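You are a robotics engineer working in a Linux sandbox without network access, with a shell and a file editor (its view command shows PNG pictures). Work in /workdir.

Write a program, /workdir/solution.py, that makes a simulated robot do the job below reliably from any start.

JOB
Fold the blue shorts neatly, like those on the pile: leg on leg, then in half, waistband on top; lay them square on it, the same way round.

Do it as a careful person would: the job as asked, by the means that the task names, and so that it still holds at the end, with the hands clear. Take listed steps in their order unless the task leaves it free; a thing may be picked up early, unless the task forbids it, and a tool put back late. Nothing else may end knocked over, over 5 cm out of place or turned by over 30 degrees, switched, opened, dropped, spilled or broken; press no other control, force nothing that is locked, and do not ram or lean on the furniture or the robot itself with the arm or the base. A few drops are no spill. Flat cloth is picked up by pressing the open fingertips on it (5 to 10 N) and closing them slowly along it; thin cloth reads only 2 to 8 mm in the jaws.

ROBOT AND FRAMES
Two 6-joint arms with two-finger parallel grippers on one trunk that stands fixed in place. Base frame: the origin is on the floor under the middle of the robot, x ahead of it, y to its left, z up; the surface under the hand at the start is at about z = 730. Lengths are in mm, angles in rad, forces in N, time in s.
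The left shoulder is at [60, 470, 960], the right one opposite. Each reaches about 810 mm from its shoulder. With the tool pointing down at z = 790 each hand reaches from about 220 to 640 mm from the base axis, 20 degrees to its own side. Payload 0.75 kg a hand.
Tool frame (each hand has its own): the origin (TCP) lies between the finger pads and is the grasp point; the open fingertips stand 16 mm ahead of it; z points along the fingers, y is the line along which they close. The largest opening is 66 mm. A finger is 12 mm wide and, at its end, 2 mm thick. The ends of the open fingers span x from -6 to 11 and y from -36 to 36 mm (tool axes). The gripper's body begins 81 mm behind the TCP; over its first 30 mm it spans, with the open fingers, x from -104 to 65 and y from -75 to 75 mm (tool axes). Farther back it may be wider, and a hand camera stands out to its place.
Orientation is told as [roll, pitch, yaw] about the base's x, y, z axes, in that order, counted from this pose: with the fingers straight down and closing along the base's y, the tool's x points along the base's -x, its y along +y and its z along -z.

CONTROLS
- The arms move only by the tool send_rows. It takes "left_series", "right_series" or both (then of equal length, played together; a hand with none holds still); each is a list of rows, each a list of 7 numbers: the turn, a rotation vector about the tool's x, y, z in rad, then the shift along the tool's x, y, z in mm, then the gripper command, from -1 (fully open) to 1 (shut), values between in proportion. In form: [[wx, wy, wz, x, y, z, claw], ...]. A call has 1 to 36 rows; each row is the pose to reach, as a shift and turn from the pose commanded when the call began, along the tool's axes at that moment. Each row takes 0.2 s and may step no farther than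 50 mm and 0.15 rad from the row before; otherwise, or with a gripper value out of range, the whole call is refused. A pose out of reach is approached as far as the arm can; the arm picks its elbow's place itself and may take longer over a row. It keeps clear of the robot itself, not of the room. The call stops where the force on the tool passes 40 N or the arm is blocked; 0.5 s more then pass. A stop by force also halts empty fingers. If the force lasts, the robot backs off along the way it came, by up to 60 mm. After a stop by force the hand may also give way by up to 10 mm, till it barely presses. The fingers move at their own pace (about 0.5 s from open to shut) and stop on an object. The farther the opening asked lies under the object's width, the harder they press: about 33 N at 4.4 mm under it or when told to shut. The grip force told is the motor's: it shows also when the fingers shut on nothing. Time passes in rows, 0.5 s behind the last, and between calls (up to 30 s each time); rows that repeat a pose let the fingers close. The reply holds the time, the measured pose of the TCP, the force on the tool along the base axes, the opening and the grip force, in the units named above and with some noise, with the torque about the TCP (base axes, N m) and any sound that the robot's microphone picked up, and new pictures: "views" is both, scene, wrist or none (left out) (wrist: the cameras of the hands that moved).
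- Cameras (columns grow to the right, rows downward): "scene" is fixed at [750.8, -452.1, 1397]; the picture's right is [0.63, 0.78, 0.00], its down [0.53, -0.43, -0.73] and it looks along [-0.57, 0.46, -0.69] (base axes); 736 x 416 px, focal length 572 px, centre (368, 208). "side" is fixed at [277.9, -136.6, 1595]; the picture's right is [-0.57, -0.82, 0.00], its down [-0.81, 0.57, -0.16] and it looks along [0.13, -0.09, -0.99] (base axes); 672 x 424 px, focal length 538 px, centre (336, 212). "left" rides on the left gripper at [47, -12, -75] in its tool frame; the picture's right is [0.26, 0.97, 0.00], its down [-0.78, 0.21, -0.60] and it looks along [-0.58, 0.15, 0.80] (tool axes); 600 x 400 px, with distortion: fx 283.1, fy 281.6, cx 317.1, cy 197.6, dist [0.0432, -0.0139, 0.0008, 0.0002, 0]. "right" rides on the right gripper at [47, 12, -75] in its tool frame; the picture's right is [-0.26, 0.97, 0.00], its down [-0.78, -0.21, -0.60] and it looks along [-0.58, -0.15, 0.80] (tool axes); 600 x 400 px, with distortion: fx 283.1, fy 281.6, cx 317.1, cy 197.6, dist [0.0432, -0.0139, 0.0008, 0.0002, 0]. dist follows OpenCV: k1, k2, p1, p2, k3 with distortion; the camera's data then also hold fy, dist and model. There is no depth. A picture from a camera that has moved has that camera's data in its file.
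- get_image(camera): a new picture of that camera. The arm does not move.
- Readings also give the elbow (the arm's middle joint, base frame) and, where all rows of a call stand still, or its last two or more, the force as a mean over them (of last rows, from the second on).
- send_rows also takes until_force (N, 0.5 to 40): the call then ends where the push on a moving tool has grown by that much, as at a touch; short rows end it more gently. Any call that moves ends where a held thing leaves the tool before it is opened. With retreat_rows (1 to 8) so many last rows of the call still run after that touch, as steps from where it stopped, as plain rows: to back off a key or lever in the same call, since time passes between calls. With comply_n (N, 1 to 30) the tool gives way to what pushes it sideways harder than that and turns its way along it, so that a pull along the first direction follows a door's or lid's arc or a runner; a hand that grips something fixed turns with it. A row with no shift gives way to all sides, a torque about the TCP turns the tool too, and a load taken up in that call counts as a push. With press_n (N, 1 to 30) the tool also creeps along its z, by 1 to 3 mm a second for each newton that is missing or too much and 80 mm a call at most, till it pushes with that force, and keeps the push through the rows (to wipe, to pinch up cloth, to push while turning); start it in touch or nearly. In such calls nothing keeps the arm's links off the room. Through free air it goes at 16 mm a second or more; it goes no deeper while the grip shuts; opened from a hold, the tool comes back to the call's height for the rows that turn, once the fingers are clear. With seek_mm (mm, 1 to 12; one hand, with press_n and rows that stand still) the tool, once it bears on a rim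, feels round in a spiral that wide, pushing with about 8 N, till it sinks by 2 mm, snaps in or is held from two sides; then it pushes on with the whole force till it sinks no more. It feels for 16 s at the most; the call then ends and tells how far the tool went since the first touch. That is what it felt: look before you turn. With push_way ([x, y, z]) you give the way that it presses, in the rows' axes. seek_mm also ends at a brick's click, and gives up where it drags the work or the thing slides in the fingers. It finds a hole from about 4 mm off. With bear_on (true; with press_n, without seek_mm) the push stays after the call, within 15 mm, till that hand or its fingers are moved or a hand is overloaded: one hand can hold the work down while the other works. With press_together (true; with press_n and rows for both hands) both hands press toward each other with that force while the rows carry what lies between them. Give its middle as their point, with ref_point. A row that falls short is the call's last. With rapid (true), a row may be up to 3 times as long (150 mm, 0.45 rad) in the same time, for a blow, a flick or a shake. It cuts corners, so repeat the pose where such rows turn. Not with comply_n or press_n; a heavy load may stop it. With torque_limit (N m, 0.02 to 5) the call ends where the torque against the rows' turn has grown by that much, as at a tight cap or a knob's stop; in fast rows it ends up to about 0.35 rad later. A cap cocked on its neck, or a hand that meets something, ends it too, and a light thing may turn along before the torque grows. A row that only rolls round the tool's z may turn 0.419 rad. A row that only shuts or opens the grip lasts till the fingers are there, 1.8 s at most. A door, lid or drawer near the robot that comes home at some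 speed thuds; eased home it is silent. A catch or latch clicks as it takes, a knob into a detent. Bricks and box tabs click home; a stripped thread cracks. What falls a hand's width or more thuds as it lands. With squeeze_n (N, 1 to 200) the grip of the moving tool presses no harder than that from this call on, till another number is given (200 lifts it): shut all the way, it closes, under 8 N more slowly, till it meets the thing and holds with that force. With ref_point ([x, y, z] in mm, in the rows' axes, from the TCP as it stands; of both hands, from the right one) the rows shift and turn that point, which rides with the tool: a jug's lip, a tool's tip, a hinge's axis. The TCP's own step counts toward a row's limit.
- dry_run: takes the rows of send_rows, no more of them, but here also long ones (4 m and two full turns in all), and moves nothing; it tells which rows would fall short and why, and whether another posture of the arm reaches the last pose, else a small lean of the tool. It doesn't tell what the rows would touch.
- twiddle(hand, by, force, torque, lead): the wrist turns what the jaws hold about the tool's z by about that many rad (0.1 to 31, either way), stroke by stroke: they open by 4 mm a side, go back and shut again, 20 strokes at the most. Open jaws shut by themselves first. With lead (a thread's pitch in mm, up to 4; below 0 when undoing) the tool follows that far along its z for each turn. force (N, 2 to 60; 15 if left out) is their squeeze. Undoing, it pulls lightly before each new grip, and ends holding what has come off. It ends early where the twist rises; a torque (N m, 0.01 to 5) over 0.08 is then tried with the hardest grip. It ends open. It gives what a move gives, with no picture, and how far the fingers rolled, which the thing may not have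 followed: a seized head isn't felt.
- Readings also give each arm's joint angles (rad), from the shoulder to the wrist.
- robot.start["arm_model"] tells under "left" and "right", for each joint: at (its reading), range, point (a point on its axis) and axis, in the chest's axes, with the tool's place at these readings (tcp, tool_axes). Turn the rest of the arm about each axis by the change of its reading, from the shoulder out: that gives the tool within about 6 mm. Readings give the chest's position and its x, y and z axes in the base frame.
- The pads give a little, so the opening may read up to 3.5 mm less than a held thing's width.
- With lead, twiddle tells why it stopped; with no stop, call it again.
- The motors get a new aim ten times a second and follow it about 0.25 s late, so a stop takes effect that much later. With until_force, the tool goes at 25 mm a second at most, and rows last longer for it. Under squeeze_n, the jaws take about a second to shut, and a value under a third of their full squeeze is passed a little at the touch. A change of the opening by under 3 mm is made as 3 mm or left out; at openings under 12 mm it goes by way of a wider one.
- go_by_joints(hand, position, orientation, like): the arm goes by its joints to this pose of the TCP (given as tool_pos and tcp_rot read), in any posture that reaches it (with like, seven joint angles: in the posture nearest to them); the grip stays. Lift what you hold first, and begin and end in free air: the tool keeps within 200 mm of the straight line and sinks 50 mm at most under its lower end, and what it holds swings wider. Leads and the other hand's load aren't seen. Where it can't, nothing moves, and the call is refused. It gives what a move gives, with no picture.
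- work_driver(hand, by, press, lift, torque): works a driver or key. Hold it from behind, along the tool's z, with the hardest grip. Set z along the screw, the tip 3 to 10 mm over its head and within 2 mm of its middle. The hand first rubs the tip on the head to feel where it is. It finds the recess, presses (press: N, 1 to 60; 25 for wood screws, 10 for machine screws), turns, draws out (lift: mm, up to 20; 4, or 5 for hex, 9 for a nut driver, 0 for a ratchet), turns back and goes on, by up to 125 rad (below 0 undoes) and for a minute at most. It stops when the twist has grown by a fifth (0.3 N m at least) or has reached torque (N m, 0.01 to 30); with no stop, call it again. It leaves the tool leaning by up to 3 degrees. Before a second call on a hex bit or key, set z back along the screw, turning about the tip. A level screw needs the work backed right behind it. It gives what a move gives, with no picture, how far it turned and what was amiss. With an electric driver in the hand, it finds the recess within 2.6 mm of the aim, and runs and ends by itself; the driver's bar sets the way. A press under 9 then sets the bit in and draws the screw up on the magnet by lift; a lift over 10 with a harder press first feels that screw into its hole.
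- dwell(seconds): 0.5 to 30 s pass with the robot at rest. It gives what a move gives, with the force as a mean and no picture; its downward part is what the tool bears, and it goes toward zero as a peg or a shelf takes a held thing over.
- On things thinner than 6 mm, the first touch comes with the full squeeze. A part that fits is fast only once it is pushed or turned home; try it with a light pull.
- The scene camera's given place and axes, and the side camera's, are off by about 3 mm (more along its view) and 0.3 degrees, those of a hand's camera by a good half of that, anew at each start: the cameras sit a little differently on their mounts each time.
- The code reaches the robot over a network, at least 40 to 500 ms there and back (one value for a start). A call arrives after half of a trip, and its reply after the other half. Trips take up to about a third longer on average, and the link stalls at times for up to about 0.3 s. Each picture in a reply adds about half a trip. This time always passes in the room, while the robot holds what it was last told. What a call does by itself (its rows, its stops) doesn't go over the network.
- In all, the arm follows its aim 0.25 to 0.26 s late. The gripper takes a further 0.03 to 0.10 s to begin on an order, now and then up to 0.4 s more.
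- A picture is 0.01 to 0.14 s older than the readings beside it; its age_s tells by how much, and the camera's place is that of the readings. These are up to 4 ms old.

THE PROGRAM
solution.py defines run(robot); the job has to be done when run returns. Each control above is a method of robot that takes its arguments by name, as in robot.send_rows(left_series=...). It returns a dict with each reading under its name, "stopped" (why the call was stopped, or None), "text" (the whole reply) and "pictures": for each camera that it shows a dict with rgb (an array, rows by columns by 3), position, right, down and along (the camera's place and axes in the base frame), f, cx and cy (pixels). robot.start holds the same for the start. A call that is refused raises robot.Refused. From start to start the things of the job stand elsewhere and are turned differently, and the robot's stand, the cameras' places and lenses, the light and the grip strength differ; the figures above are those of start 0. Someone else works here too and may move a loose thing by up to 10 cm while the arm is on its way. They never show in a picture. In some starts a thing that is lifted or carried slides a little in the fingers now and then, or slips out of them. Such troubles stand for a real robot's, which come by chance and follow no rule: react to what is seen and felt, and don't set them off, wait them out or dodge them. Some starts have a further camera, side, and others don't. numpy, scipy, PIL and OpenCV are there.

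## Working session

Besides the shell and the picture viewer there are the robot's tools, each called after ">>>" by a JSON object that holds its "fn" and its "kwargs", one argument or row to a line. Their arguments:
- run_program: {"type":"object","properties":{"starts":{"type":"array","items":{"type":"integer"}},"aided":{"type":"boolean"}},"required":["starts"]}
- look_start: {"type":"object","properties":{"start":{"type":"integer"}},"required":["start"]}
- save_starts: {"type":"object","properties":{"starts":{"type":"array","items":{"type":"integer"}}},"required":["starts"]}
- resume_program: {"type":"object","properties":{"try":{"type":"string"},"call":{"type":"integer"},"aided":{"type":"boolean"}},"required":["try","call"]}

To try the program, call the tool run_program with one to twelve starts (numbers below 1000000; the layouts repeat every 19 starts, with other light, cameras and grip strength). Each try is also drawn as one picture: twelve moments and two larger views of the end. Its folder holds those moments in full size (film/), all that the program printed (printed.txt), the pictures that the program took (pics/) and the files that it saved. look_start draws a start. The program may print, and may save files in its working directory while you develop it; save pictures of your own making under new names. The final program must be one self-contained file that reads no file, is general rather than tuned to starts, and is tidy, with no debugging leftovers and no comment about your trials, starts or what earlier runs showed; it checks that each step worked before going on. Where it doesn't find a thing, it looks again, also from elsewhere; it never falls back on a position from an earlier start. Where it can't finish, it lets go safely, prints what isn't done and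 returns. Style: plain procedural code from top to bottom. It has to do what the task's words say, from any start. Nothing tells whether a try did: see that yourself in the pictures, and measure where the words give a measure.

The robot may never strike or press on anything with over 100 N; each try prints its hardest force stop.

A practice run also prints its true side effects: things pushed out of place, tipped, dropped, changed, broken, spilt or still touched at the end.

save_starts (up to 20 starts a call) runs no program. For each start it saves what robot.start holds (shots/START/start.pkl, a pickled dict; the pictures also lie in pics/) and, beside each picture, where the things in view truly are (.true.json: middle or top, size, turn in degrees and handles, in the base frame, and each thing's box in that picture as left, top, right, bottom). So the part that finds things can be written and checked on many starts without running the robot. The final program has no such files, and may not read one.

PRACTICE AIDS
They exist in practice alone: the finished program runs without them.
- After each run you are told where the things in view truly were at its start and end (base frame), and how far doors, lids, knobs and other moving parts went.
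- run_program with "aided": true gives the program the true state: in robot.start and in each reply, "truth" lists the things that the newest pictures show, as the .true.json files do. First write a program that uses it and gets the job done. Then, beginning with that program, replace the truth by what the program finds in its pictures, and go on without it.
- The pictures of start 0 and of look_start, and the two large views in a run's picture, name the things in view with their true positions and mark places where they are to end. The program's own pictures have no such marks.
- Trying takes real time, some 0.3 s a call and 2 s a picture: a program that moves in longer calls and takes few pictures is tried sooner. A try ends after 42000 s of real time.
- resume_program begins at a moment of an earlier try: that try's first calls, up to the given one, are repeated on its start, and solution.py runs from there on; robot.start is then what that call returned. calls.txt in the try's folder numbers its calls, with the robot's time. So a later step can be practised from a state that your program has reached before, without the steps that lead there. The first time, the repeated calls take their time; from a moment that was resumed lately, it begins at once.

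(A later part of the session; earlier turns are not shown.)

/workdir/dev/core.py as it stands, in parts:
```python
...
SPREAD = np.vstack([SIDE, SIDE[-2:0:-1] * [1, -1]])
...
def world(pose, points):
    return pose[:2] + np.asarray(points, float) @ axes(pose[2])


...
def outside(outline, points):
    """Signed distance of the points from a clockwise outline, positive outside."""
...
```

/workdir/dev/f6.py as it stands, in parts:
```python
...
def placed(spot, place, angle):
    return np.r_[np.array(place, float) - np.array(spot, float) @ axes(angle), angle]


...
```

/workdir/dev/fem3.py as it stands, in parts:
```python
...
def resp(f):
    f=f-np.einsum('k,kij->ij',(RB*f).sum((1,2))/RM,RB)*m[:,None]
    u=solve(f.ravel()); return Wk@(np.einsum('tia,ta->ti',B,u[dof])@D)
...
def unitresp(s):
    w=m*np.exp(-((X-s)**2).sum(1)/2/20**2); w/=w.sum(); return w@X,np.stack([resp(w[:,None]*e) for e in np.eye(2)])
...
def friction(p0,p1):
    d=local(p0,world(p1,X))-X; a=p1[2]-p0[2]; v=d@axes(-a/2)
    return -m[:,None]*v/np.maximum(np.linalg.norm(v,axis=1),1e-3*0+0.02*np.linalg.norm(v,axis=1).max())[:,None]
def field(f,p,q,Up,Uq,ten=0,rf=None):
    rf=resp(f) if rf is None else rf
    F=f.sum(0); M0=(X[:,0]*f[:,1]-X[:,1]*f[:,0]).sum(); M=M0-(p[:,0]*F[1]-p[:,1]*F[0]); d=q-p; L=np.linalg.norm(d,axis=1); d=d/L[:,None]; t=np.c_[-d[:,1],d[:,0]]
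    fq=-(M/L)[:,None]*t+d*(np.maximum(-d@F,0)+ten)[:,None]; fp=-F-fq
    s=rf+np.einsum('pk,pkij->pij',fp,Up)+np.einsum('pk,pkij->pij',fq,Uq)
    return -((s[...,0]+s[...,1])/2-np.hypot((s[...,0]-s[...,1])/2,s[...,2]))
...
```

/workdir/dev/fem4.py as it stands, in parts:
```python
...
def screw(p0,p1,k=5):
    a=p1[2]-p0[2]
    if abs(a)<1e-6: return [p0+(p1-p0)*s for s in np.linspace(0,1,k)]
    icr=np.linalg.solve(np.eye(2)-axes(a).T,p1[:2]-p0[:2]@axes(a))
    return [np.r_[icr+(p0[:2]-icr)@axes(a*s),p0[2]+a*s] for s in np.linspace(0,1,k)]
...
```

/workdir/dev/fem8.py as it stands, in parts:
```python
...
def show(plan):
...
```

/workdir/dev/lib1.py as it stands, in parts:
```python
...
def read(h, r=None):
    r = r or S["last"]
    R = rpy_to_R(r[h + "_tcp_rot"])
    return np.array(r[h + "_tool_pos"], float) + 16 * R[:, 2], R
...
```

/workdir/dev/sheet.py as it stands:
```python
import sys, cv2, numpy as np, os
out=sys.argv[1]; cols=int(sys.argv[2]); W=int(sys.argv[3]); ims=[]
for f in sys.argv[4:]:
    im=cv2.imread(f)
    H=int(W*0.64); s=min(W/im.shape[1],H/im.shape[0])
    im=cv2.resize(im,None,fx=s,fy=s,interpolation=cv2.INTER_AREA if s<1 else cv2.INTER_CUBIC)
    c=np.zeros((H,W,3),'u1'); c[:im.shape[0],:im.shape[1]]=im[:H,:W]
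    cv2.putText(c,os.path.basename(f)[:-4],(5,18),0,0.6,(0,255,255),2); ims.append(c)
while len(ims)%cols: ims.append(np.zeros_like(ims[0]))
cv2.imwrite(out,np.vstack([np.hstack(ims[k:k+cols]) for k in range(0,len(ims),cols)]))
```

>>> {"fn": "run_program", "kwargs": {
  "starts": [0,4,3,15,8,14],
  "aided": true
}}

```text
start 0: the program ran to its end; ended at 58 s after 26 calls; force stops 0; side effects: none; picture: runs/015_start0/film.png
truly, at the start (base frame, mm): blue shorts middle [478.0, -110.0, 733.0], its own corners (two of the hem, then the upper outer ends) [[240.0, 207.0, 736.0], [240.0, -427.0, 736.0], [720.0, -308.0, 737.0], [719.0, 85.0, 740.0]], the middle of its top edge [720.0, -110.0, 732.0], 100% lying open; folded red shorts middle [492.0, -614.0, 754.0], turned -86.0 degrees; folded grey shorts middle [485.0, -614.0, 738.0], turned -89.0 degrees
truly, at the end (base frame, mm): blue shorts middle [546.0, -33.0, 732.0], its own corners (two of the hem, then the upper outer ends) [[209.0, -248.0, 734.0], [845.0, -284.0, 732.0], [761.0, 191.0, 735.0], [367.0, 218.0, 739.0]], the middle of its top edge [562.0, 206.0, 732.0], 100% lying open; short hedge middle [405.0, 445.0, 746.0], turned -92.0 degrees; short hedge middle [457.0, 440.0, 746.0], turned -93.0 degrees; short hedge middle [509.0, 450.0, 746.0], turned -88.0 degrees; short hedge middle [561.0, 442.0, 746.0], turned -88.0 degrees; short hedge middle [613.0, 452.0, 746.0], turned -91.0 degrees; short hedge middle [665.0, 445.0, 746.0], turned -88.0 degrees

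start 4: the program ran to its end; ended at 73 s after 34 calls; force stops 0; side effects: none; picture: runs/015_start4/film.png
truly, at the start (base frame, mm): blue shorts middle [428.0, 40.0, 733.0], its own corners (two of the hem, then the upper outer ends) [[190.0, 357.0, 736.0], [190.0, -277.0, 736.0], [670.0, -158.0, 737.0], [669.0, 235.0, 740.0]], the middle of its top edge [670.0, 40.0, 732.0], 100% lying open; folded red shorts middle [373.0, -480.0, 754.0], turned -88.0 degrees; folded grey shorts middle [366.0, -481.0, 738.0], turned -90.0 degrees
truly, at the end (base frame, mm): blue shorts middle [544.0, -22.0, 732.0], its own corners (two of the hem, then the upper outer ends) [[222.0, -258.0, 733.0], [870.0, -240.0, 732.0], [742.0, 216.0, 735.0], [348.0, 215.0, 740.0]], the middle of its top edge [543.0, 216.0, 732.0], 100% lying open; folded grey shorts middle [366.0, -481.0, 738.0], turned -90.0 degrees; folded red shorts middle [373.0, -480.0, 754.0], turned -88.0 degrees; short hedge middle [407.0, 590.0, 746.0], turned -93.0 degrees; short hedge middle [355.0, 595.0, 746.0], turned -92.0 degrees; short hedge middle [459.0, 600.0, 746.0], turned -88.0 degrees; short hedge middle [511.0, 592.0, 746.0], turned -88.0 degrees

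start 3: the program ran to its end; ended at 49 s after 27 calls; force stops 0; side effects: none; picture: runs/015_start3/film.png
truly, at the start (base frame, mm): blue shorts middle [428.0, -60.0, 733.0], its own corners (two of the hem, then the upper outer ends) [[190.0, 257.0, 736.0], [190.0, -377.0, 736.0], [670.0, -258.0, 737.0], [669.0, 135.0, 740.0]], the middle of its top edge [670.0, -60.0, 732.0], 100% lying open; folded red shorts middle [404.0, -567.0, 754.0], turned -91.0 degrees
truly, at the end (base frame, mm): blue shorts middle [558.0, -45.0, 733.0], its own corners (two of the hem, then the upper outer ends) [[224.0, -257.0, 733.0], [832.0, -311.0, 732.0], [776.0, 177.0, 735.0], [383.0, 209.0, 739.0]], the middle of its top edge [578.0, 193.0, 732.0], 100% lying open; short hedge middle [511.0, 492.0, 746.0], turned -88.0 degrees; short hedge middle [563.0, 502.0, 746.0], turned -91.0 degrees; folded grey shorts middle [396.0, -566.0, 738.0], turned -94.0 degrees; folded red shorts middle [404.0, -567.0, 754.0], turned -91.0 degrees; short hedge middle [615.0, 495.0, 746.0], turned -88.0 degrees

start 15: the program ran to its end; ended at 57 s after 27 calls; force stops 0; side effects: none; picture: runs/015_start15/film.png
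truly, at the start (base frame, mm): blue shorts middle [428.0, -110.0, 733.0], its own corners (two of the hem, then the upper outer ends) [[190.0, 207.0, 736.0], [190.0, -427.0, 736.0], [670.0, -308.0, 737.0], [669.0, 85.0, 740.0]], the middle of its top edge [670.0, -110.0, 732.0], 100% lying open; folded red shorts middle [398.0, -656.0, 754.0], turned -91.0 degrees; folded grey shorts middle [389.0, -656.0, 738.0], turned -93.0 degrees
truly, at the end (base frame, mm): blue shorts middle [556.0, -39.0, 733.0], its own corners (two of the hem, then the upper outer ends) [[216.0, -247.0, 734.0], [836.0, -304.0, 732.0], [774.0, 179.0, 735.0], [382.0, 216.0, 739.0]], the middle of its top edge [577.0, 199.0, 732.0], 100% lying open; short hedge middle [407.0, 440.0, 746.0], turned -93.0 degrees; short hedge middle [355.0, 445.0, 746.0], turned -92.0 degrees; short hedge middle [459.0, 450.0, 746.0], turned -88.0 degrees; short hedge middle [511.0, 442.0, 746.0], turned -88.0 degrees; short hedge middle [563.0, 452.0, 746.0], turned -91.0 degrees; short hedge middle [615.0, 445.0, 746.0], turned -88.0 degrees

start 8: the program ran to its end; ended at 68 s after 37 calls; force stops 0; side effects: none; picture: runs/015_start8/film.png
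truly, at the start (base frame, mm): blue shorts middle [428.0, -10.0, 733.0], its own corners (two of the hem, then the upper outer ends) [[190.0, 307.0, 736.0], [190.0, -327.0, 736.0], [670.0, -208.0, 737.0], [669.0, 185.0, 740.0]], the middle of its top edge [670.0, -10.0, 732.0], 100% lying open; folded red shorts middle [382.0, -509.0, 754.0], turned -86.0 degrees; folded grey shorts middle [375.0, -509.0, 738.0], turned -89.0 degrees
truly, at the end (base frame, mm): blue shorts middle [549.0, -33.0, 734.0], its own corners (two of the hem, then the upper outer ends) [[225.0, -262.0, 733.0], [812.0, -275.0, 732.0], [761.0, 188.0, 735.0], [366.0, 208.0, 739.0]], the middle of its top edge [562.0, 199.0, 732.0], 94% lying open; folded grey shorts middle [375.0, -509.0, 738.0], turned -89.0 degrees; folded red shorts middle [382.0, -509.0, 754.0], turned -86.0 degrees; short hedge middle [407.0, 540.0, 746.0], turned -93.0 degrees; short hedge middle [355.0, 545.0, 746.0], turned -92.0 degrees; short hedge middle [459.0, 550.0, 746.0], turned -88.0 degrees; short hedge middle [511.0, 542.0, 746.0], turned -88.0 degrees; short hedge middle [563.0, 552.0, 746.0], turned -91.0 degrees; short hedge middle [615.0, 545.0, 746.0], turned -88.0 degrees

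start 14: the program ran to its end; ended at 79 s after 37 calls; force stops 0; side effects: none; picture: runs/015_start14/film.png
truly, at the start (base frame, mm): blue shorts middle [497.0, -59.0, 733.0], its own corners (two of the hem, then the upper outer ends) [[273.0, 268.0, 737.0], [246.0, -365.0, 737.0], [730.0, -268.0, 737.0], [746.0, 125.0, 741.0]], the middle of its top edge [739.0, -69.0, 732.0], 100% lying open; folded red shorts middle [451.0, -621.0, 754.0], turned -98.0 degrees; folded grey shorts middle [445.0, -614.0, 738.0], turned -100.0 degrees
truly, at the end (base frame, mm): blue shorts middle [552.0, -49.0, 733.0], its own corners (two of the hem, then the upper outer ends) [[218.0, -265.0, 733.0], [837.0, -307.0, 732.0], [765.0, 179.0, 735.0], [371.0, 201.0, 739.0]], the middle of its top edge [566.0, 190.0, 732.0], 100% lying open; short hedge middle [509.0, 450.0, 746.0], turned -88.0 degrees; short hedge middle [561.0, 442.0, 746.0], turned -88.0 degrees; short hedge middle [613.0, 452.0, 746.0], turned -91.0 degrees; short hedge middle [665.0, 445.0, 746.0], turned -88.0 degrees; folded grey shorts middle [445.0, -614.0, 738.0], turned -100.0 degrees; folded red shorts middle [451.0, -621.0, 754.0], turned -98.0 degrees
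```

```bash
cd /workdir; for k in 0 4 3 15 8 14; do echo == $k; grep -v "^      T " runs/015_start$k/log.txt | cut -c1-260 | grep -E "goal|SEEN|FAILED|survey|KEEP|TEXT|STOP"; done; cut -c1-260 runs/015_start0/log.txt | tail -32
```

```text
== 0
survey [ 243.4 -112.6    0.1] 0.6129152063661945 pile [ 495.5 -614.3] 4.633017725797963
goal [423.4 -97.7  35. ]
SEEN turned [ 424.5 -103.3   34. ] corners [[1.0, 319.0], [7.0, -312.0], [475.0, -195.0], [477.0, 199.0]]
goal [ 548. -270.   90.]
SEEN turned [ 530.  -274.7   85.6] corners [[2.0, 322.0], [15.0, -315.0], [482.0, -195.0], [479.0, 200.0]]
KEEP turned after call 25
      TEXT right hand out of reach, approached as far as the arm can: row 9 (row 9: the arm would meet the robot's body; short by 6.0 mm and 0.0 rad)
FAILED a move ended early: out of reach
== 4
survey [194.1  37.8  -0.2] 0.50128928261924 pile [ 371.4 -480.1] 2.3577924857450636
goal [369.5  -0.   22. ]
SEEN turned [360.7   4.7  19.6] corners [[-1.0, 326.0], [23.0, -324.0], [465.0, -191.0], [473.0, 201.0]]
goal [ 434.4 -112.5   55. ]
SEEN turned [ 423.3 -110.    53.1] corners [[-0.0, 324.0], [41.0, -332.0], [475.0, -192.0], [479.0, 202.0]]
goal [ 548. -270.   90.]
SEEN turned [ 544.7 -265.9   89.4] corners [[4.0, 323.0], [29.0, -325.0], [484.0, -192.0], [479.0, 202.0]]
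KEEP turned after call 33
      TEXT right hand out of reach, approached as far as the arm can: row 9 (row 9: the arm would meet the robot's body; short by 4.0 mm and 0.0 rad)
FAILED a move ended early: out of reach
== 3
survey [189.7 -59.5  -0.1] 0.49106728358077745 pile [ 400.2 -565.1] -1.35510743125022
goal [398.4 -97.7  35. ]
SEEN turned [ 398.6 -104.6   34.9] corners [[4.0, 322.0], [4.0, -321.0], [472.0, -198.0], [477.0, 195.0]]
goal [ 548. -270.   90.]
SEEN turned [ 541.7 -282.7   85.6] corners [[1.0, 319.0], [-6.0, -292.0], [476.0, -199.0], [478.0, 196.0]]
KEEP turned after call 26
      TEXT right hand out of reach, approached as far as the arm can: row 8 (row 8: the arm would meet the robot's body; short by 13.0 mm and 0.0 rad)
FAILED a move ended early: out of reach
== 15
survey [ 188.  -108.3   -0.4] 0.5389759966951686 pile [ 388.5 -654.3] -1.044224517050663
goal [398.4 -97.7  35. ]
SEEN turned [ 406.1 -105.7   34.5] corners [[1.0, 318.0], [8.0, -319.0], [464.0, -195.0], [479.0, 197.0]]
goal [ 548. -270.   90.]
SEEN turned [ 530.7 -279.1   84.3] corners [[1.0, 316.0], [6.0, -306.0], [480.0, -197.0], [478.0, 197.0]]
KEEP turned after call 26
      TEXT right hand out of reach, approached as far as the arm can: row 8 (row 8: the arm would meet the robot's body; short by 18.0 mm and 0.0 rad)
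FAILED a move ended early: out of reach
== 8
survey [192.5 -11.3   0.3] 0.5653096444503038 pile [ 381.6 -506.7] 4.027794205744932
goal [368.7 -22.8  22. ]
SEEN turned [353.9 -25.   19.8] corners [[1.0, 322.0], [31.0, -335.0], [468.0, -198.0], [476.0, 195.0]]
goal [ 433.6 -135.3   55. ]
SEEN turned [ 400.5 -142.9   46.5] corners [[-1.0, 316.0], [115.0, -348.0], [467.0, -200.0], [477.0, 194.0]]
goal [ 548. -270.   90.]
SEEN turned [ 541.6 -279.    87.1] corners [[1.0, 317.0], [18.0, -270.0], [477.0, -196.0], [478.0, 200.0]]
KEEP turned after call 36
      TEXT right hand out of reach, approached as far as the arm can: row 8 (row 8: the arm would meet the robot's body; short by 10.0 mm and 0.0 rad)
FAILED a move ended early: out of reach
== 14
survey [260.5 -46.2  -2.3] 0.5495538127906313 pile [ 452.1 -616. ] -7.76223008558064
goal [392.5 -29.9  22. ]
SEEN turned [397.4 -39.1  22.8] corners [[4.0, 317.0], [-0.0, -322.0], [465.0, -206.0], [478.0, 188.0]]
goal [ 457.3 -166.6   55. ]
SEEN turned [ 450.8 -166.2   52.8] corners [[-1.0, 320.0], [13.0, -325.0], [471.0, -203.0], [476.0, 192.0]]
goal [ 548. -270.   90.]
SEEN turned [ 536.6 -285.2   86.2] corners [[-1.0, 319.0], [-2.0, -301.0], [478.0, -197.0], [474.0, 197.0]]
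KEEP turned after call 36
      TEXT right hand out of reach, approached as far as the arm can: row 8 (row 8: the arm would meet the robot's body; short by 16.0 mm and 0.0 rad)
FAILED a move ended early: out of reach
survey [ 243.4 -112.6    0.1] 0.6129152063661945 pile [ 495.5 -614.3] 4.633017725797963
[7] play t=20.8 real=49 | l [640  30 765] d=[-3  1 15] tilt=46 roll=-0.6 Fz=2.4 w=49.0/0 | r [ 418 -324  752] d=[-6  3  2] tilt=1 roll=1.4 Fz=3.1 w=49.0/0
[8] play t=22.0 real=53 | l [642  29 753] d=[-1  1  3] tilt=45 roll=0.2 Fz=3.0 w=49.0/0 | r [ 421 -327  749] d=[-2  1 -1] tilt=0 roll=-0.0 Fz=2.5 w=49.0/0
[9] play t=23.1 real=60 | l [642  29 742] d=[-1  1  6] tilt=45 roll=0.2 Fz=6.6 w=49.0/0 | r [ 421 -327  737] d=[-3  0  1] tilt=0 roll=-0.0 Fz=2.4 w=49.0/0
      T [[241, 207, 735], [240, -427, 736], [720, -309, 736], [719, 84, 741]] neck [ 720 -110  732] top 748.0
[10] play t=24.5 real=88 | l [644  27 742] d=[ 1 -1  6] tilt=46 roll=0.2 Fz=5.8 w=49.0/0 | r [ 421 -327  730] d=[-2  0 -6] tilt=0 roll=0.0 Fz=5.1 w=49.0/0
      T [[243, 208, 734], [240, -427, 735], [720, -309, 736], [721, 82, 740]] neck [ 720 -112  732] top 748.0
[11] play t=28.7 real=224 | l [684 227 739] d=[ 13 -23   3] tilt=22 roll=-0.3 Fz=9.9 w=49.0/0 | r [ 690 -172  733] d=[-4  2 -3] tilt=37 roll=0.4 Fz=2.9 w=49.0/0
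      T [[248, 163, 734], [608, -358, 734], [921, -19, 735], [717, 319, 739]] neck [820 152 732] top 747.0
[12] play t=30.7 real=272 | l [672 245 784] d=[  1  -5 -35] tilt=19 roll=1.0 Fz=-1.8 w=49.0/0 | r [ 682 -172  783] d=[-13   1 -31] tilt=34 roll=0.1 Fz=-3.2 w=49.0/0
      T [[247, 162, 732], [605, -358, 733], [927, 1, 735], [708, 329, 740]] neck [817 167 732] top 747.0
[13] play t=33.5 real=279 | l [448 274 994] d=[  8  -6 -26] tilt=5 roll=2.9 Fz=0.8 w=64.1/0 | r [ 443 -279 1010] d=[  3   1 -10] tilt=5 roll=-3.2 Fz=1.3 w=64.1/0
goal [423.4 -97.7  35. ]
SEEN turned [ 424.5 -103.3   34. ] corners [[1.0, 319.0], [7.0, -312.0], [475.0, -195.0], [477.0, 199.0]]
[16] play t=38.7 real=295 | l [400 174 739] d=[  8  -3 -11] tilt=0 roll=-0.0 Fz=2.6 w=50.0/0 | r [ 580 -161  747] d=[-6  2 -3] tilt=18 roll=-0.1 Fz=1.8 w=50.0/0
[17] play t=40.0 real=308 | l [392 177 734] d=[ -1   1 -16] tilt=1 roll=-1.0 Fz=-1.8 w=50.0/0 | r [ 587 -163  750] d=[1 1 0] tilt=18 roll=0.3 Fz=1.5 w=50.0/0
      T [[244, 160, 732], [605, -358, 733], [926, 1, 735], [707, 329, 740]] neck [817 167 732] top 747.0
[18] play t=41.4 real=329 | l [390 177 741] d=[-2  0 -9] tilt=1 roll=-0.5 Fz=-3.9 w=50.0/0 | r [ 586 -164  750] d=[1 0 0] tilt=17 roll=-0.2 Fz=1.0 w=50.0/0
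      T [[244, 160, 732], [605, -358, 733], [926, 1, 735], [707, 329, 739]] neck [817 167 732] top 747.0
[19] play t=42.4 real=332 | l [394 173 741] d=[ 2 -4  5] tilt=1 roll=1.1 Fz=0.8 w=50.0/0 | r [ 588 -162  743] d=[2 1 7] tilt=17 roll=0.5 Fz=1.1 w=50.0/0
[20] play t=43.8 real=346 | l [395 171 737] d=[ 3 -5  1] tilt=2 roll=1.6 Fz=3.3 w=50.0/0 | r [ 586 -164  731] d=[ 0 -1 -5] tilt=17 roll=-0.2 Fz=3.7 w=50.0/0
[21] play t=48.1 real=443 | l [ 298 -143  737] d=[ 3 -3  1] tilt=21 roll=0.1 Fz=4.4 w=50.0/0 | r [ 692 -167  733] d=[ 1  4 -3] tilt=36 roll=0.8 Fz=6.1 w=50.0/0
      T [[211, -249, 733], [838, -283, 733], [761, 192, 735], [367, 218, 739]] neck [562 205 732] top 747.0
[22] play t=50.2 real=476 | l [ 287 -135  785] d=[ -8   5 -33] tilt=19 roll=-0.0 Fz=-3.9 w=50.0/0 | r [ 683 -172  783] d=[ -8  -2 -30] tilt=33 roll=0.9 Fz=-2.9 w=50.0/0
      T [[209, -248, 734], [845, -284, 732], [761, 191, 735], [367, 218, 739]] neck [562 206 732] top 747.0
[23] play t=53.6 real=484 | l [ 435  276 1007] d=[ -5  -4 -13] tilt=5 roll=2.2 Fz=-3.7 w=65.9/0 | r [ 447 -287 1006] d=[  7  -7 -14] tilt=4 roll=-2.5 Fz=0.8 w=65.9/0
goal [ 548. -270.   90.]
SEEN turned [ 530.  -274.7   85.6] corners [[2.0, 322.0], [15.0, -315.0], [482.0, -195.0], [479.0, 200.0]]
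KEEP turned after call 25
[26] play t=57.9 real=496 | r [ 237 -220  753] d=[6 4 3] tilt=12 roll=-2.7 Fz=2.1 w=44.3/0 | l [381 192 759] d=[ 1 -4  9] tilt=4 roll=4.1 Fz=1.2 w=43.9/0
      TEXT right hand out of reach, approached as far as the arm can: row 9 (row 9: the arm would meet the robot's body; short by 6.0 mm and 0.0 rad)
FAILED a move ended early: out of reach
```

View /workdir/runs/015_start0/film.png

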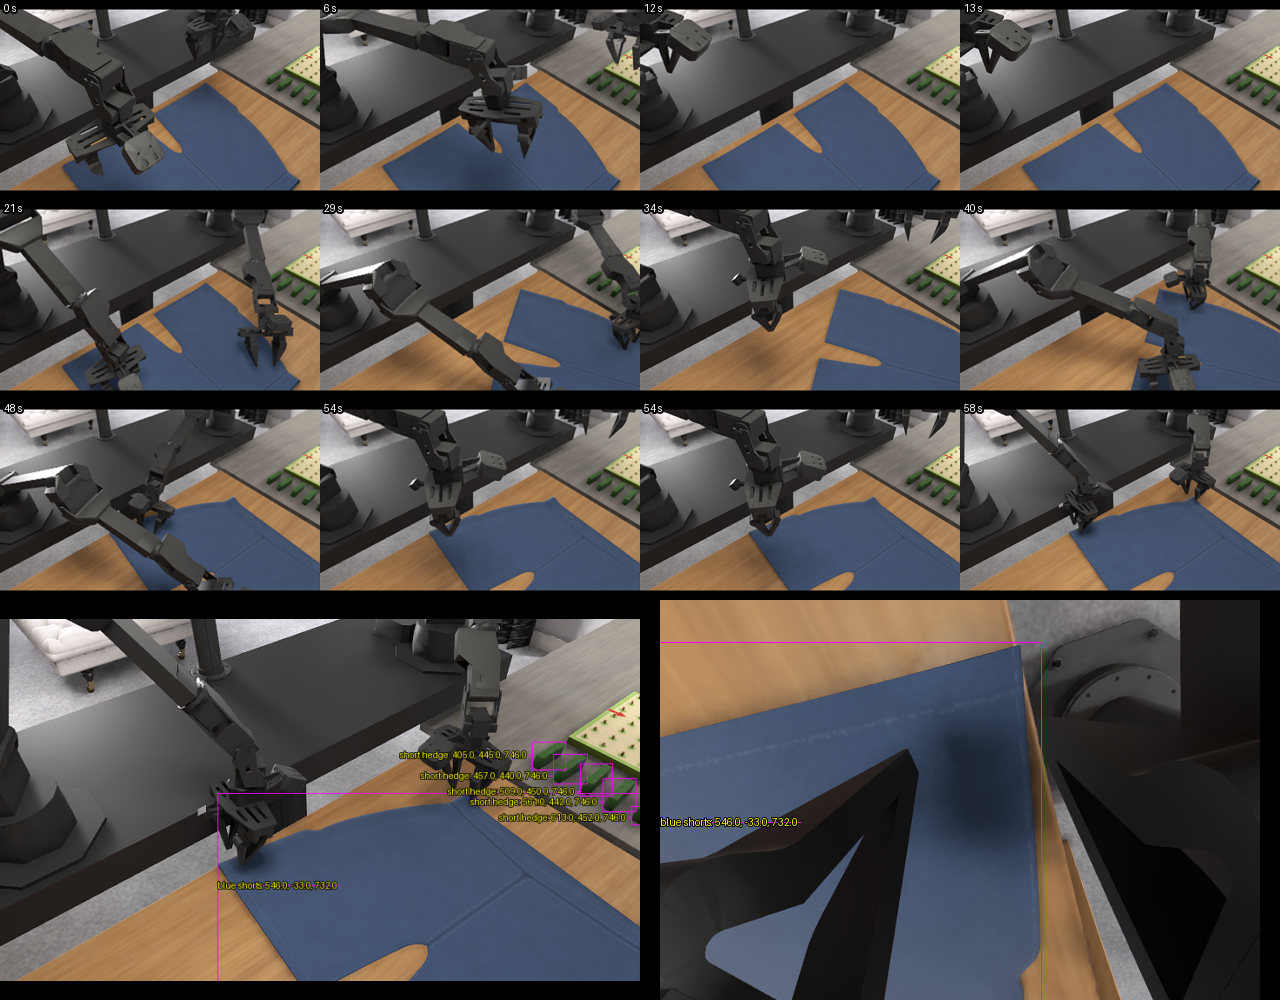

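```bash
cd /workdir && ls runs/015_start8/pics | tr '\n' ' '; python dev/sheet.py pics/s.png 3 660 $(for k in 0 3 15 4 14; do ls runs/015_start$k/pics/*side.png | tail -1; done) $(ls runs/015_start8/pics/*side.png | tail -3) $(ls runs/015_start4/pics/*side.png | tail -2 | head -1)
```

```text
000_left.json 000_left.png 000_right.json 000_right.png 000_scene.json 000_scene.png 000_side.json 000_side.png 001_left.json 001_left.png 001_right.json 001_right.png 002_left.json 002_left.png 002_right.json 002_right.png 004_left.json 004_left.png 004_right.json 004_right.png 005_left.json 005_left.png 005_right.json 005_right.png 007_scene.json 007_scene.png 008_side.json 008_side.png 018_left.json 018_left.png 018_right.json 018_right.png 019_scene.json 019_scene.png 020_side.json 020_side.png 030_left.json 030_left.png 030_right.json 030_right.png 031_scene.json 031_scene.png 032_side.json 032_side.png 042_left.json 042_left.png 042_right.json 042_right.png 044_scene.json 044_scene.png 045_side.json 045_side.png 
```

View /workdir/pics/s.png

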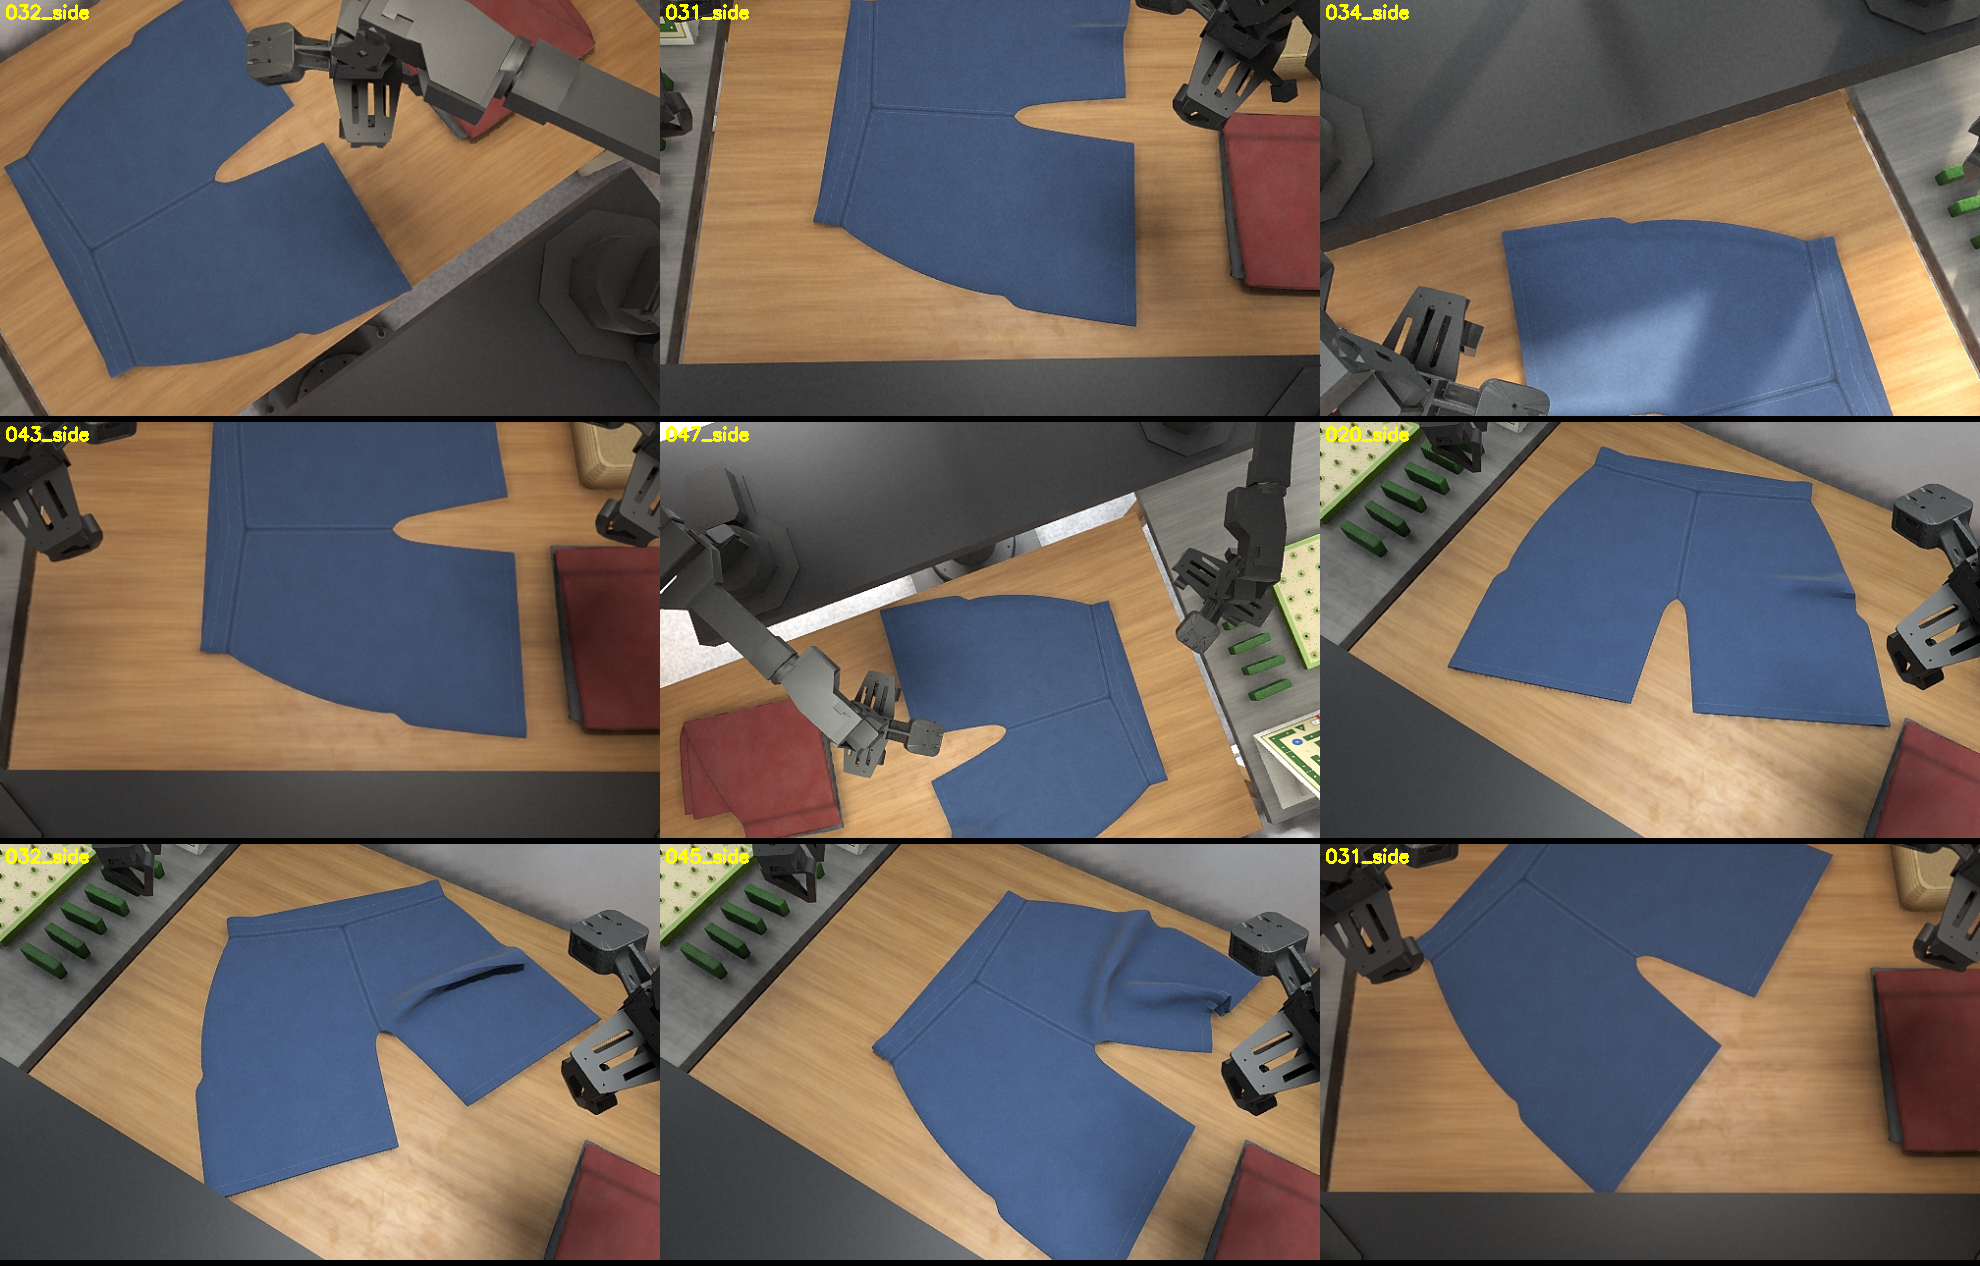

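```bash
cd /workdir && cat dev/f3.py | head -80; cat dev/e8.py; ls runs
```

```text
def look(robot, *posts):
    shots = [shot for post in posts for shot in hand_shots(robot, post)]
    return [make_view(*shot) for shot in shots + fixed_shots(robot)]


def edge_grip(pose, spot, outward, yaw, opening=44.0, dip=2.0):
    """spot lies on the edge; the outer finger lands 9 mm beside it."""
    way = unit(pose[2] + outward)
    return world(pose, spot) - (opening / 2 - 9) * way, pose[2] + yaw, opening, dip * way


def D(pose): return None if pose is None else pose * [1, 1, 57.3]


def draw_in(robot, shorts, V):
    hover(robot, {hand: edge_grip(shorts, (V["hip"], side * np.interp(V["hip"], SIDE[9:15, 0], SIDE[9:15, 1])), side * np.pi / 2, 0) for hand, side in ((LEFT, 1), (RIGHT, -1))}, TABLE + 2)
    for hand in HANDS:
        pinch(robot, hand, TABLE + 2, 7)
    spots = {hand: local(shorts, where(hand)[0][:2]) for hand in HANDS}
    goal = np.array([V["W"][0] - 478, V["W"][1], 0.0])
    stations = [(shorts + 0.15 * (goal - shorts), V["up"]), (goal + [70, -10, 0], V["up"]), (goal + [25, 0, 0], 0.8 * V["up"]), (goal, 24)]
    carry(robot, {hand: [(at_height(world(pose, spots[hand]), TABLE + up), pose[2]) for pose, up in stations] for hand in HANDS}, 28, hold=1)
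    release(robot, HANDS)
    views = look(robot, both((400, 340, 1000), -1.3, 0.0))
    waist = refine(edge_points(views, "blue", TABLE + 4), SPREAD, goal, lambda u, n: u > 400, (60, 30, 12))
    P("waist", D(waist), world(waist, [(483, 198), (483, -198)]).round().tolist())
    return waist


def fold_waist(robot, waist, V):
    hover(robot, {LEFT: edge_grip(waist, (460, 198), np.pi / 2, 0)}, TABLE + 2)
    pinch(robot, LEFT, TABLE + 2, 7)

    def go(pose, *stations):
        carry(robot, {LEFT: [(at_height(world(pose, (460, n)), TABLE + up), pose[2]) for n, up in stations]}, 28, hold=1, views="both"); snap(robot)

    go(waist, (155, 85), (85, 150), (0, 172))
    go(waist, (-80, 152), (-145, 100), (-172, 55))
    play(robot, {RIGHT: [state["plan"][RIGHT]]}, views="wrist")
    c = truth(); P("B' in waist frame", local(waist, c[2]))
    now = np.r_[c[2] + np.array([-480, 196.5]) @ axes(waist[2]), waist[2]]
    go(now, (-180, 15)); settle(robot, [LEFT])
    release(robot, [LEFT])
    views = look(robot, {LEFT: ((430, 260, 1000), -1.3, 0.0), RIGHT: ((430, -280, 1000), 1.3, 0.0)})
    found = refine(edge_points(views, "blue", TABLE + 5), HALVED, now, lambda u, n: u > 425)
    c = truth(); P("halved waist", D(now), D(found), "B', B in its frame", local(now if found is None else found, c[2:]).round().tolist())
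    return now if found is None else found


def drape(robot, waist, V):
    opening = V["open"]
    grips = {LEFT: edge_grip(waist, (480, -22), 0, -np.pi / 2, opening, V["dip"]), RIGHT: edge_grip(waist, (483, -178), 0, -np.pi / 2, opening, V["dip"])}
    yaws = {LEFT: -np.pi / 2, RIGHT: -np.pi / 2}
    if V["side"]:
        grips[RIGHT], yaws[RIGHT] = edge_grip(waist, (460, -200), -np.pi / 2, 0, opening, V["dip"]), 0.0
    hover(robot, grips, TABLE + 5, least=0.25)
    for hand in (RIGHT, LEFT):
        pinch(robot, hand, TABLE + 5, V["force"], views="wrist")
    first = (where(LEFT)[0] + where(RIGHT)[0])[:2] / 2
    span = np.linalg.norm(where(LEFT)[0] - where(RIGHT)[0]) - (15 if V["side"] else 0)
    spot = np.array(V["spot"])

    def go(*stations, hold=1):
        carry(robot, {hand: [(at_height(middle + sign * span / 2 * np.cos(tilt) * unit(angle + np.pi / 2), TABLE + up + sign * span / 2 * np.sin(tilt)), angle + yaws[hand]) for middle, angle, up, tilt in stations]
                      for hand, sign in ((LEFT, 1), (RIGHT, -1))}, 30, 0.45, hold=hold, views="both"); snap(robot)

    length = 480 - opening + 9
    def at(s, up, tilt=0.0): return world(spot, (s, -100)), spot[2], up, tilt
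    go((first, waist[2], 80, 0), (first - [20, 0], waist[2], 220, 0))
    go((first - [30, 0], waist[2], 350, V["tilt"]), at(240, length + 45, V["tilt"]), hold=4)
    go(at(225, length, V["tilt"]), at(150, length - 40, V["tilt"]), at(40, length - 95, V["tilt"] / 2))
    go(at(5, length - 150), at(0, length - 200))
    r = length - 205
    go(*[at(r * np.sin(a), r * np.cos(a)) for a in (0.3, 0.6, 0.9, 1.2)])
    go(at(length - 195, 22))
    release(robot, HANDS, 40)
    views = look(robot, {LEFT: ((400, 260, 1050), -1.3, 0.0), RIGHT: ((330, -380, 1050), 1.0, 0.0)})
    packet = search(views, "blue", FOLDED, TABLE + 8, spot[2] + np.arange(-0.4, 0.41, 0.04))


BASE = dict(hip=250, W=(495, 80), up=90, open=56.0, dip=3.0, force=10, side=0, tilt=0.17, spot=(260, 10, 0.45), grip=0, lift=55)
VARIANTS = {4: dict(W=(500, 110), up=35), 1: dict(W=(500, 110), open=64.0, force=13, tilt=0.0, spot=(250, 60, 0.0), grip=118, lift=100),
            3: dict(side=1, tilt=0.25, grip=50, spot=(270, 10, 0.35), lift=60), 0: dict(W=(490, 70), open=48.0, force=8, spot=(300, 20, 0.3)),
            15: dict(W=(490, 70), up=50, open=64.0, dip=5.0, spot=(260, 10, 0.0), grip=110, lift=70), 8: dict(side=1, open=64.0, dip=5.0, force=8, tilt=0.1, spot=(250, 30, 0.6))}


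def run(robot):
    V = {**BASE, **VARIANTS[which(robot)]}; P(V); begin(robot)
    try:
        shorts, pile = survey(robot)
        waist = draw_in(robot, shorts, V); keep("drawn", waist=waist, pile=pile)
        waist = fold_waist(robot, waist, V); keep("halved", waist=waist, pile=pile)
        packet = drape(robot, waist, V); keep("packet", packet=packet, pile=pile)
        drag(robot, packet, pile, V)
    except Failed as e:
        P("FAILED", e); print(e)
002_start13
003_start4
004_start1
004_start4
004_start8
005_start1
005_start3
005_start4
005_start8
006_start0
006_start12
006_start4
006_start8
007_start12
007_start15
007_start4
007_start8
009_start0
009_start15
009_start3
009_start4
010_start0
010_start1
010_start12
010_start15
010_start3
010_start4
011_start4
012_start0
012_start1
012_start15
012_start3
012_start4
012_start8
013_start0
013_start1
013_start12
013_start15
013_start2
013_start3
013_start4
013_start5
013_start6
013_start7
013_start8
013_start9
014_start0
014_start14
014_start15
014_start3
014_start4
014_start8
015_start0
015_start14
015_start15
015_start3
015_start4
015_start8
```

```bash
cd /workdir && cat dev/e6.py | head -70; cat dev/f2.py | head -70
```

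```text
def run(robot):
    k = which(robot); begin(robot)
    shorts, pile = survey(robot)
    spot, two, across, force = {0: ((380, -130), 0, 0, 10), 4: ((400, -60), 0, 1, 10), 3: ((370, -225), -60, 0, 14), 15: ((300, -140), 0, 1, 8), 1: ((370, -225), 60, 0, 7), 12: (None, 0, 0, 10)}[k]
    goal, hands = turn_cw(robot, shorts, spot, two) if spot else turn_ccw(robot, shorts)
    halved = fold_over(robot, goal, hands)
    keep("halved", halved=halved, pile=pile)
    fold_half(robot, halved, pile, across, force)


def look(robot, *posts):
    shots = [shot for post in posts for shot in hand_shots(robot, post)]
    return [make_view(*shot) for shot in shots + fixed_shots(robot)]


def centred(x, y, angle):
    return np.r_[np.array([x, y]) - 240 * unit(angle), angle]


def between(first, last, share):
    middle = world(first, (240, 0)) * (1 - share) + world(last, (240, 0)) * share
    return centred(*middle, first[2] + share * (last[2] - first[2]))


def slide(robot, poses, spots, yaws, up=10):
    carry(robot, {hand: [(at_height(world(pose, spot), TABLE + up), pose[2] + yaws[hand]) for pose in poses] for hand, spot in spots.items()}, 28, hold=1, views="both"); snap(robot)


def edge_grip(pose, spot, outward, yaw, opening=44.0, dip=2.0):
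    """spot lies on the edge; the outer finger lands 9 mm beside it."""
    way = unit(pose[2] + outward)
    return world(pose, spot) - (opening / 2 - 9) * way, pose[2] + yaw, opening, dip * way


def turn_cw(robot, shorts, spot, two):
    goal = centred(405, 20, np.radians(-97))
    yaws = {LEFT: 0.0, RIGHT: 0.35}
    hover(robot, {LEFT: edge_grip(shorts, (28, 315), np.pi / 2, 0), RIGHT: (world(shorts, spot), shorts[2] + yaws[RIGHT], 36.0, np.zeros(2))}, TABLE + 2)
    pinch(robot, RIGHT, TABLE + 2, 7); pinch(robot, LEFT, TABLE + 2, 7, views="wrist")
    spots = {LEFT: np.array([28, 298.0]), RIGHT: np.array(spot, float)}
    slide(robot, [between(shorts, goal, s) for s in np.linspace(0, 0.55, 8)], spots, yaws)
    if two:
        release(robot, [RIGHT]); mid = between(shorts, goal, 0.55)
        c = truth(); d = c[3] - c[2]; a = np.arctan2(d[1], d[0]) - np.pi / 2; now = np.r_[(c[2] + c[3]) / 2 - 480 * unit(a), a]
        spots[RIGHT] = np.array([462.0, two]); yaws[RIGHT] = np.pi / 2
        hover(robot, {RIGHT: edge_grip(now, (478, two), 0, np.pi / 2)}, TABLE + 2); pinch(robot, RIGHT, TABLE + 2, 7)
    slide(robot, [between(shorts, goal, s) for s in np.linspace(0.55, 1, 7)], spots, yaws)
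    release(robot, [RIGHT])
    views = look(robot, {RIGHT: ((400, -330, 1000), 1.2, -0.1)})
    c = truth(); d = c[3] - c[2]; a = np.arctan2(d[1], d[0]) - np.pi / 2; now = np.r_[c[3] - 479 * unit(a) - 197 * unit(a + np.pi / 2), a]
    P("turned", now * [1, 1, 57.3], goal * [1, 1, 57.3]); keep("turned", shorts=now)
    hover(robot, {RIGHT: edge_grip(now, (458, 198), np.pi / 2, np.pi)}, TABLE + 2); pinch(robot, RIGHT, TABLE + 2, 7, views="wrist")
    return centred(540, 20, goal[2]), (LEFT, RIGHT)


def turn_ccw(robot, shorts):
    goal = centred(575, 0, np.radians(88))
    spots = {LEFT: np.array([370, 225.0]), RIGHT: np.array([40, -170.0])}; yaws = {LEFT: -0.45, RIGHT: 0.0}
    hover(robot, {hand: (world(shorts, spots[hand]), shorts[2] + yaws[hand], 36.0, np.zeros(2)) for hand in HANDS}, TABLE + 2)
    pinch(robot, RIGHT, TABLE + 2, 7); pinch(robot, LEFT, TABLE + 2, 7)
    mid = centred(world(shorts, (240, 0))[0] + 30, 40, np.radians(44))
    slide(robot, [between(shorts, mid, s) for s in np.linspace(0, 1, 7)], spots, yaws)
    slide(robot, [between(mid, goal, s) for s in np.linspace(0, 1, 7)], spots, yaws)
    release(robot, HANDS); look(robot, both((330, 400, 1050), -0.9, -0.1))
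    c = truth(); d = c[3] - c[0]; a = np.arctan2(d[1], d[0]) + np.arctan2(119, 480)
    hem, waist = np.r_[c[0], a], np.r_[c[3], a]; keep("turned")
    hover(robot, {RIGHT: edge_grip(hem, (28, -2), np.pi / 2, 0), LEFT: edge_grip(waist, (-22, 0), np.pi / 2, -np.pi)}, TABLE + 2)
    pinch(robot, RIGHT, TABLE + 2, 7); pinch(robot, LEFT, TABLE + 2, 7)
    return centred(350, 0, np.radians(85)), (RIGHT, LEFT)


def fold_over(robot, goal, hands):
    hem_hand, waist_hand = hands
    side = -np.sign(goal[2]) * np.pi

    def go(pose, *stations, hold=1):
        carry(robot, {hem_hand: [(at_height(world(pose, (28, s[0])), TABLE + s[1]), pose[2]) for s in stations],
                      waist_hand: [(at_height(world(pose, (458, s[2])), TABLE + s[3]), pose[2] + side) for s in stations]}, 28, hold=hold, views="both"); snap(robot)
```

```bash
cd /workdir && cat > dev/fem9.py <<'E'
exec(open('/workdir/dev/fem8.py').read().split("show([((590")[0])
SP=np.array([(u,v) for u in range(30,461,25) for v in range(-275,276,25)],float); SP=SP[outside(SPREAD,SP)<-28]
PP,UR=map(np.array,zip(*[unitresp(s) for s in SP]))
def best2(p0,p1,top=4,reach=712):
    ps=screw(p0,p1); Wd=np.array([world(p,PP) for p in ps]); ok=[np.nonzero(((np.hypot(Wd[...,0]-60,Wd[...,1]-sy)<=reach)&(Wd[...,0]>=260)).all(0))[0] for sy in (470,-470)]
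    I,J=[a.ravel() for a in np.meshgrid(*ok)]; g=(np.linalg.norm(PP[I]-PP[J],axis=1)>250)&((Wd[:,I,1]-Wd[:,J,1]).min(0)>-60)&(SP[I,1]>0)&(SP[J,1]<0); I,J=I[g],J[g]
    if not len(I): return []
    f=friction(p0,p1); rf=resp(f); c=np.concatenate([np.maximum(*[field(f,PP[i],PP[j],UR[i],UR[j],t,rf).max(1) for t in (40000,80000)]) for i,j in zip(np.array_split(I,8),np.array_split(J,8)) if len(i)])
    return [(round(c[k]),SP[I[k]].astype(int).tolist(),SP[J[k]].astype(int).tolist()) for k in np.argsort(c)[:top]]
P=lambda x,y,a: placed((240,0),(x,y),np.radians(a))
for mid in ((595,40,35),(615,40,35),(615,40,45),(630,40,45),(615,0,45),(615,60,55),(595,105,35),(615,105,45)):
    print(mid,'from',[best2(np.array([190,y,0.]),P(*mid),1) for y in (-110,-60,-10,40)])
    for end in ((570,-30,92),(570,-60,92),(555,-50,97)): print('    ',end,best2(P(*mid),P(*end),3),flush=True)
E
timeout 560 python dev/fem9.py
```

```text
(595, 40, 35) from [[(151, [405, 150], [205, -225])], [(119, [430, 100], [205, -225])], [(241, [430, 75], [205, -225])], [(327, [405, 50], [205, -200])]]
     (570, -30, 92) [(487, [280, 225], [155, -100]), (487, [105, 275], [105, -125]), (502, [130, 275], [105, -125])]
     (570, -60, 92) [(442, [130, 275], [130, -125]), (452, [155, 275], [130, -125]), (467, [130, 250], [130, -125])]
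     (555, -50, 97) [(424, [155, 275], [130, -125]), (447, [130, 275], [105, -125]), (450, [130, 275], [130, -125])]
(615, 40, 35) from [[(159, [405, 150], [180, -225])], [(140, [430, 100], [180, -225])], [(278, [405, 75], [180, -225])], [(319, [255, 25], [180, -225])]]
     (570, -30, 92) [(438, [130, 275], [105, -125]), (450, [155, 275], [105, -125]), (456, [105, 275], [105, -125])]
     (570, -60, 92) [(394, [155, 275], [130, -125]), (402, [130, 275], [130, -125]), (421, [155, 250], [130, -125])]
     (555, -50, 97) [(401, [155, 275], [105, -125]), (402, [230, 250], [130, -125]), (406, [205, 250], [130, -125])]
(615, 40, 45) from [[(270, [405, 125], [155, -200])], [(291, [405, 75], [155, -200])], [(356, [405, 50], [155, -200])], [(420, [430, 50], [155, -175])]]
     (570, -30, 92) [(396, [155, 275], [105, -125]), (407, [130, 275], [105, -125]), (426, [155, 250], [105, -125])]
     (570, -60, 92) [(359, [180, 250], [130, -125]), (362, [130, 275], [105, -125]), (363, [205, 250], [130, -125])]
     (555, -50, 97) [(360, [155, 275], [105, -125]), (362, [230, 250], [130, -125]), (377, [230, 225], [130, -125])]
(630, 40, 45) from [[(301, [405, 125], [130, -175])], [(306, [405, 75], [130, -200])], [(383, [430, 75], [130, -175])], [(450, [405, 50], [130, -175])]]
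     (570, -30, 92) [(384, [230, 250], [105, -125]), (385, [155, 275], [105, -125]), (387, [205, 250], [105, -125])]
     (570, -60, 92) [(323, [155, 275], [105, -125]), (347, [205, 250], [130, -125]), (348, [155, 250], [105, -125])]
     (555, -50, 97) [(352, [205, 250], [105, -125]), (356, [155, 275], [105, -125]), (361, [230, 250], [105, -125])]
(615, 0, 45) from [[(349, [355, 75], [155, -200])], [(377, [405, 75], [155, -175])], [(436, [430, 75], [155, -175])], [(487, [405, 50], [155, -175])]]
     (570, -30, 92) [(478, [280, 225], [105, -125]), (478, [305, 200], [105, -125]), (490, [305, 200], [155, -100])]
     (570, -60, 92) [(410, [230, 250], [130, -125]), (415, [205, 250], [130, -125]), (419, [155, 275], [105, -125])]
     (555, -50, 97) [(429, [230, 250], [130, -125]), (435, [255, 225], [130, -125]), (439, [305, 200], [105, -125])]
(615, 60, 55) from [[(389, [355, 75], [105, -175])], [(405, [405, 75], [105, -175])], [(439, [405, 25], [130, -150])], [(478, [430, 25], [105, -175])]]
     (570, -30, 92) [(298, [155, 275], [105, -125]), (321, [155, 250], [105, -125]), (331, [105, 275], [80, -125])]
     (570, -60, 92) [(278, [155, 275], [130, -125]), (279, [155, 250], [130, -125]), (285, [130, 275], [105, -125])]
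     (555, -50, 97) [(287, [180, 250], [105, -125]), (288, [205, 250], [105, -125]), (295, [155, 275], [80, -125])]
(595, 105, 35) from [[(225, [355, 175], [180, -225])], [(177, [405, 150], [180, -225])], [(136, [430, 100], [180, -225])], [(222, [430, 75], [180, -225])]]
     (570, -30, 92) [(417, [105, 275], [130, -100]), (428, [155, 275], [155, -100]), (429, [130, 275], [155, -100])]
     (570, -60, 92) [(391, [130, 275], [130, -125]), (402, [130, 250], [130, -125]), (403, [155, 275], [130, -125])]
     (555, -50, 97) [(363, [155, 275], [130, -125]), (369, [130, 250], [130, -125]), (380, [155, 250], [130, -125])]
(615, 105, 45) from [[(201, [405, 125], [130, -175])], [(184, [430, 100], [130, -175])], [(264, [430, 75], [130, -175])], [(328, [405, 25], [130, -175])]]
     (570, -30, 92) [(329, [105, 275], [105, -125]), (340, [105, 250], [105, -125]), (341, [105, 275], [130, -100])]
     (570, -60, 92) [(326, [130, 250], [130, -125]), (326, [130, 275], [130, -125]), (326, [130, 225], [130, -125])]
     (555, -50, 97) [(289, [155, 275], [130, -125]), (291, [155, 250], [130, -125]), (305, [130, 275], [105, -125])]
```

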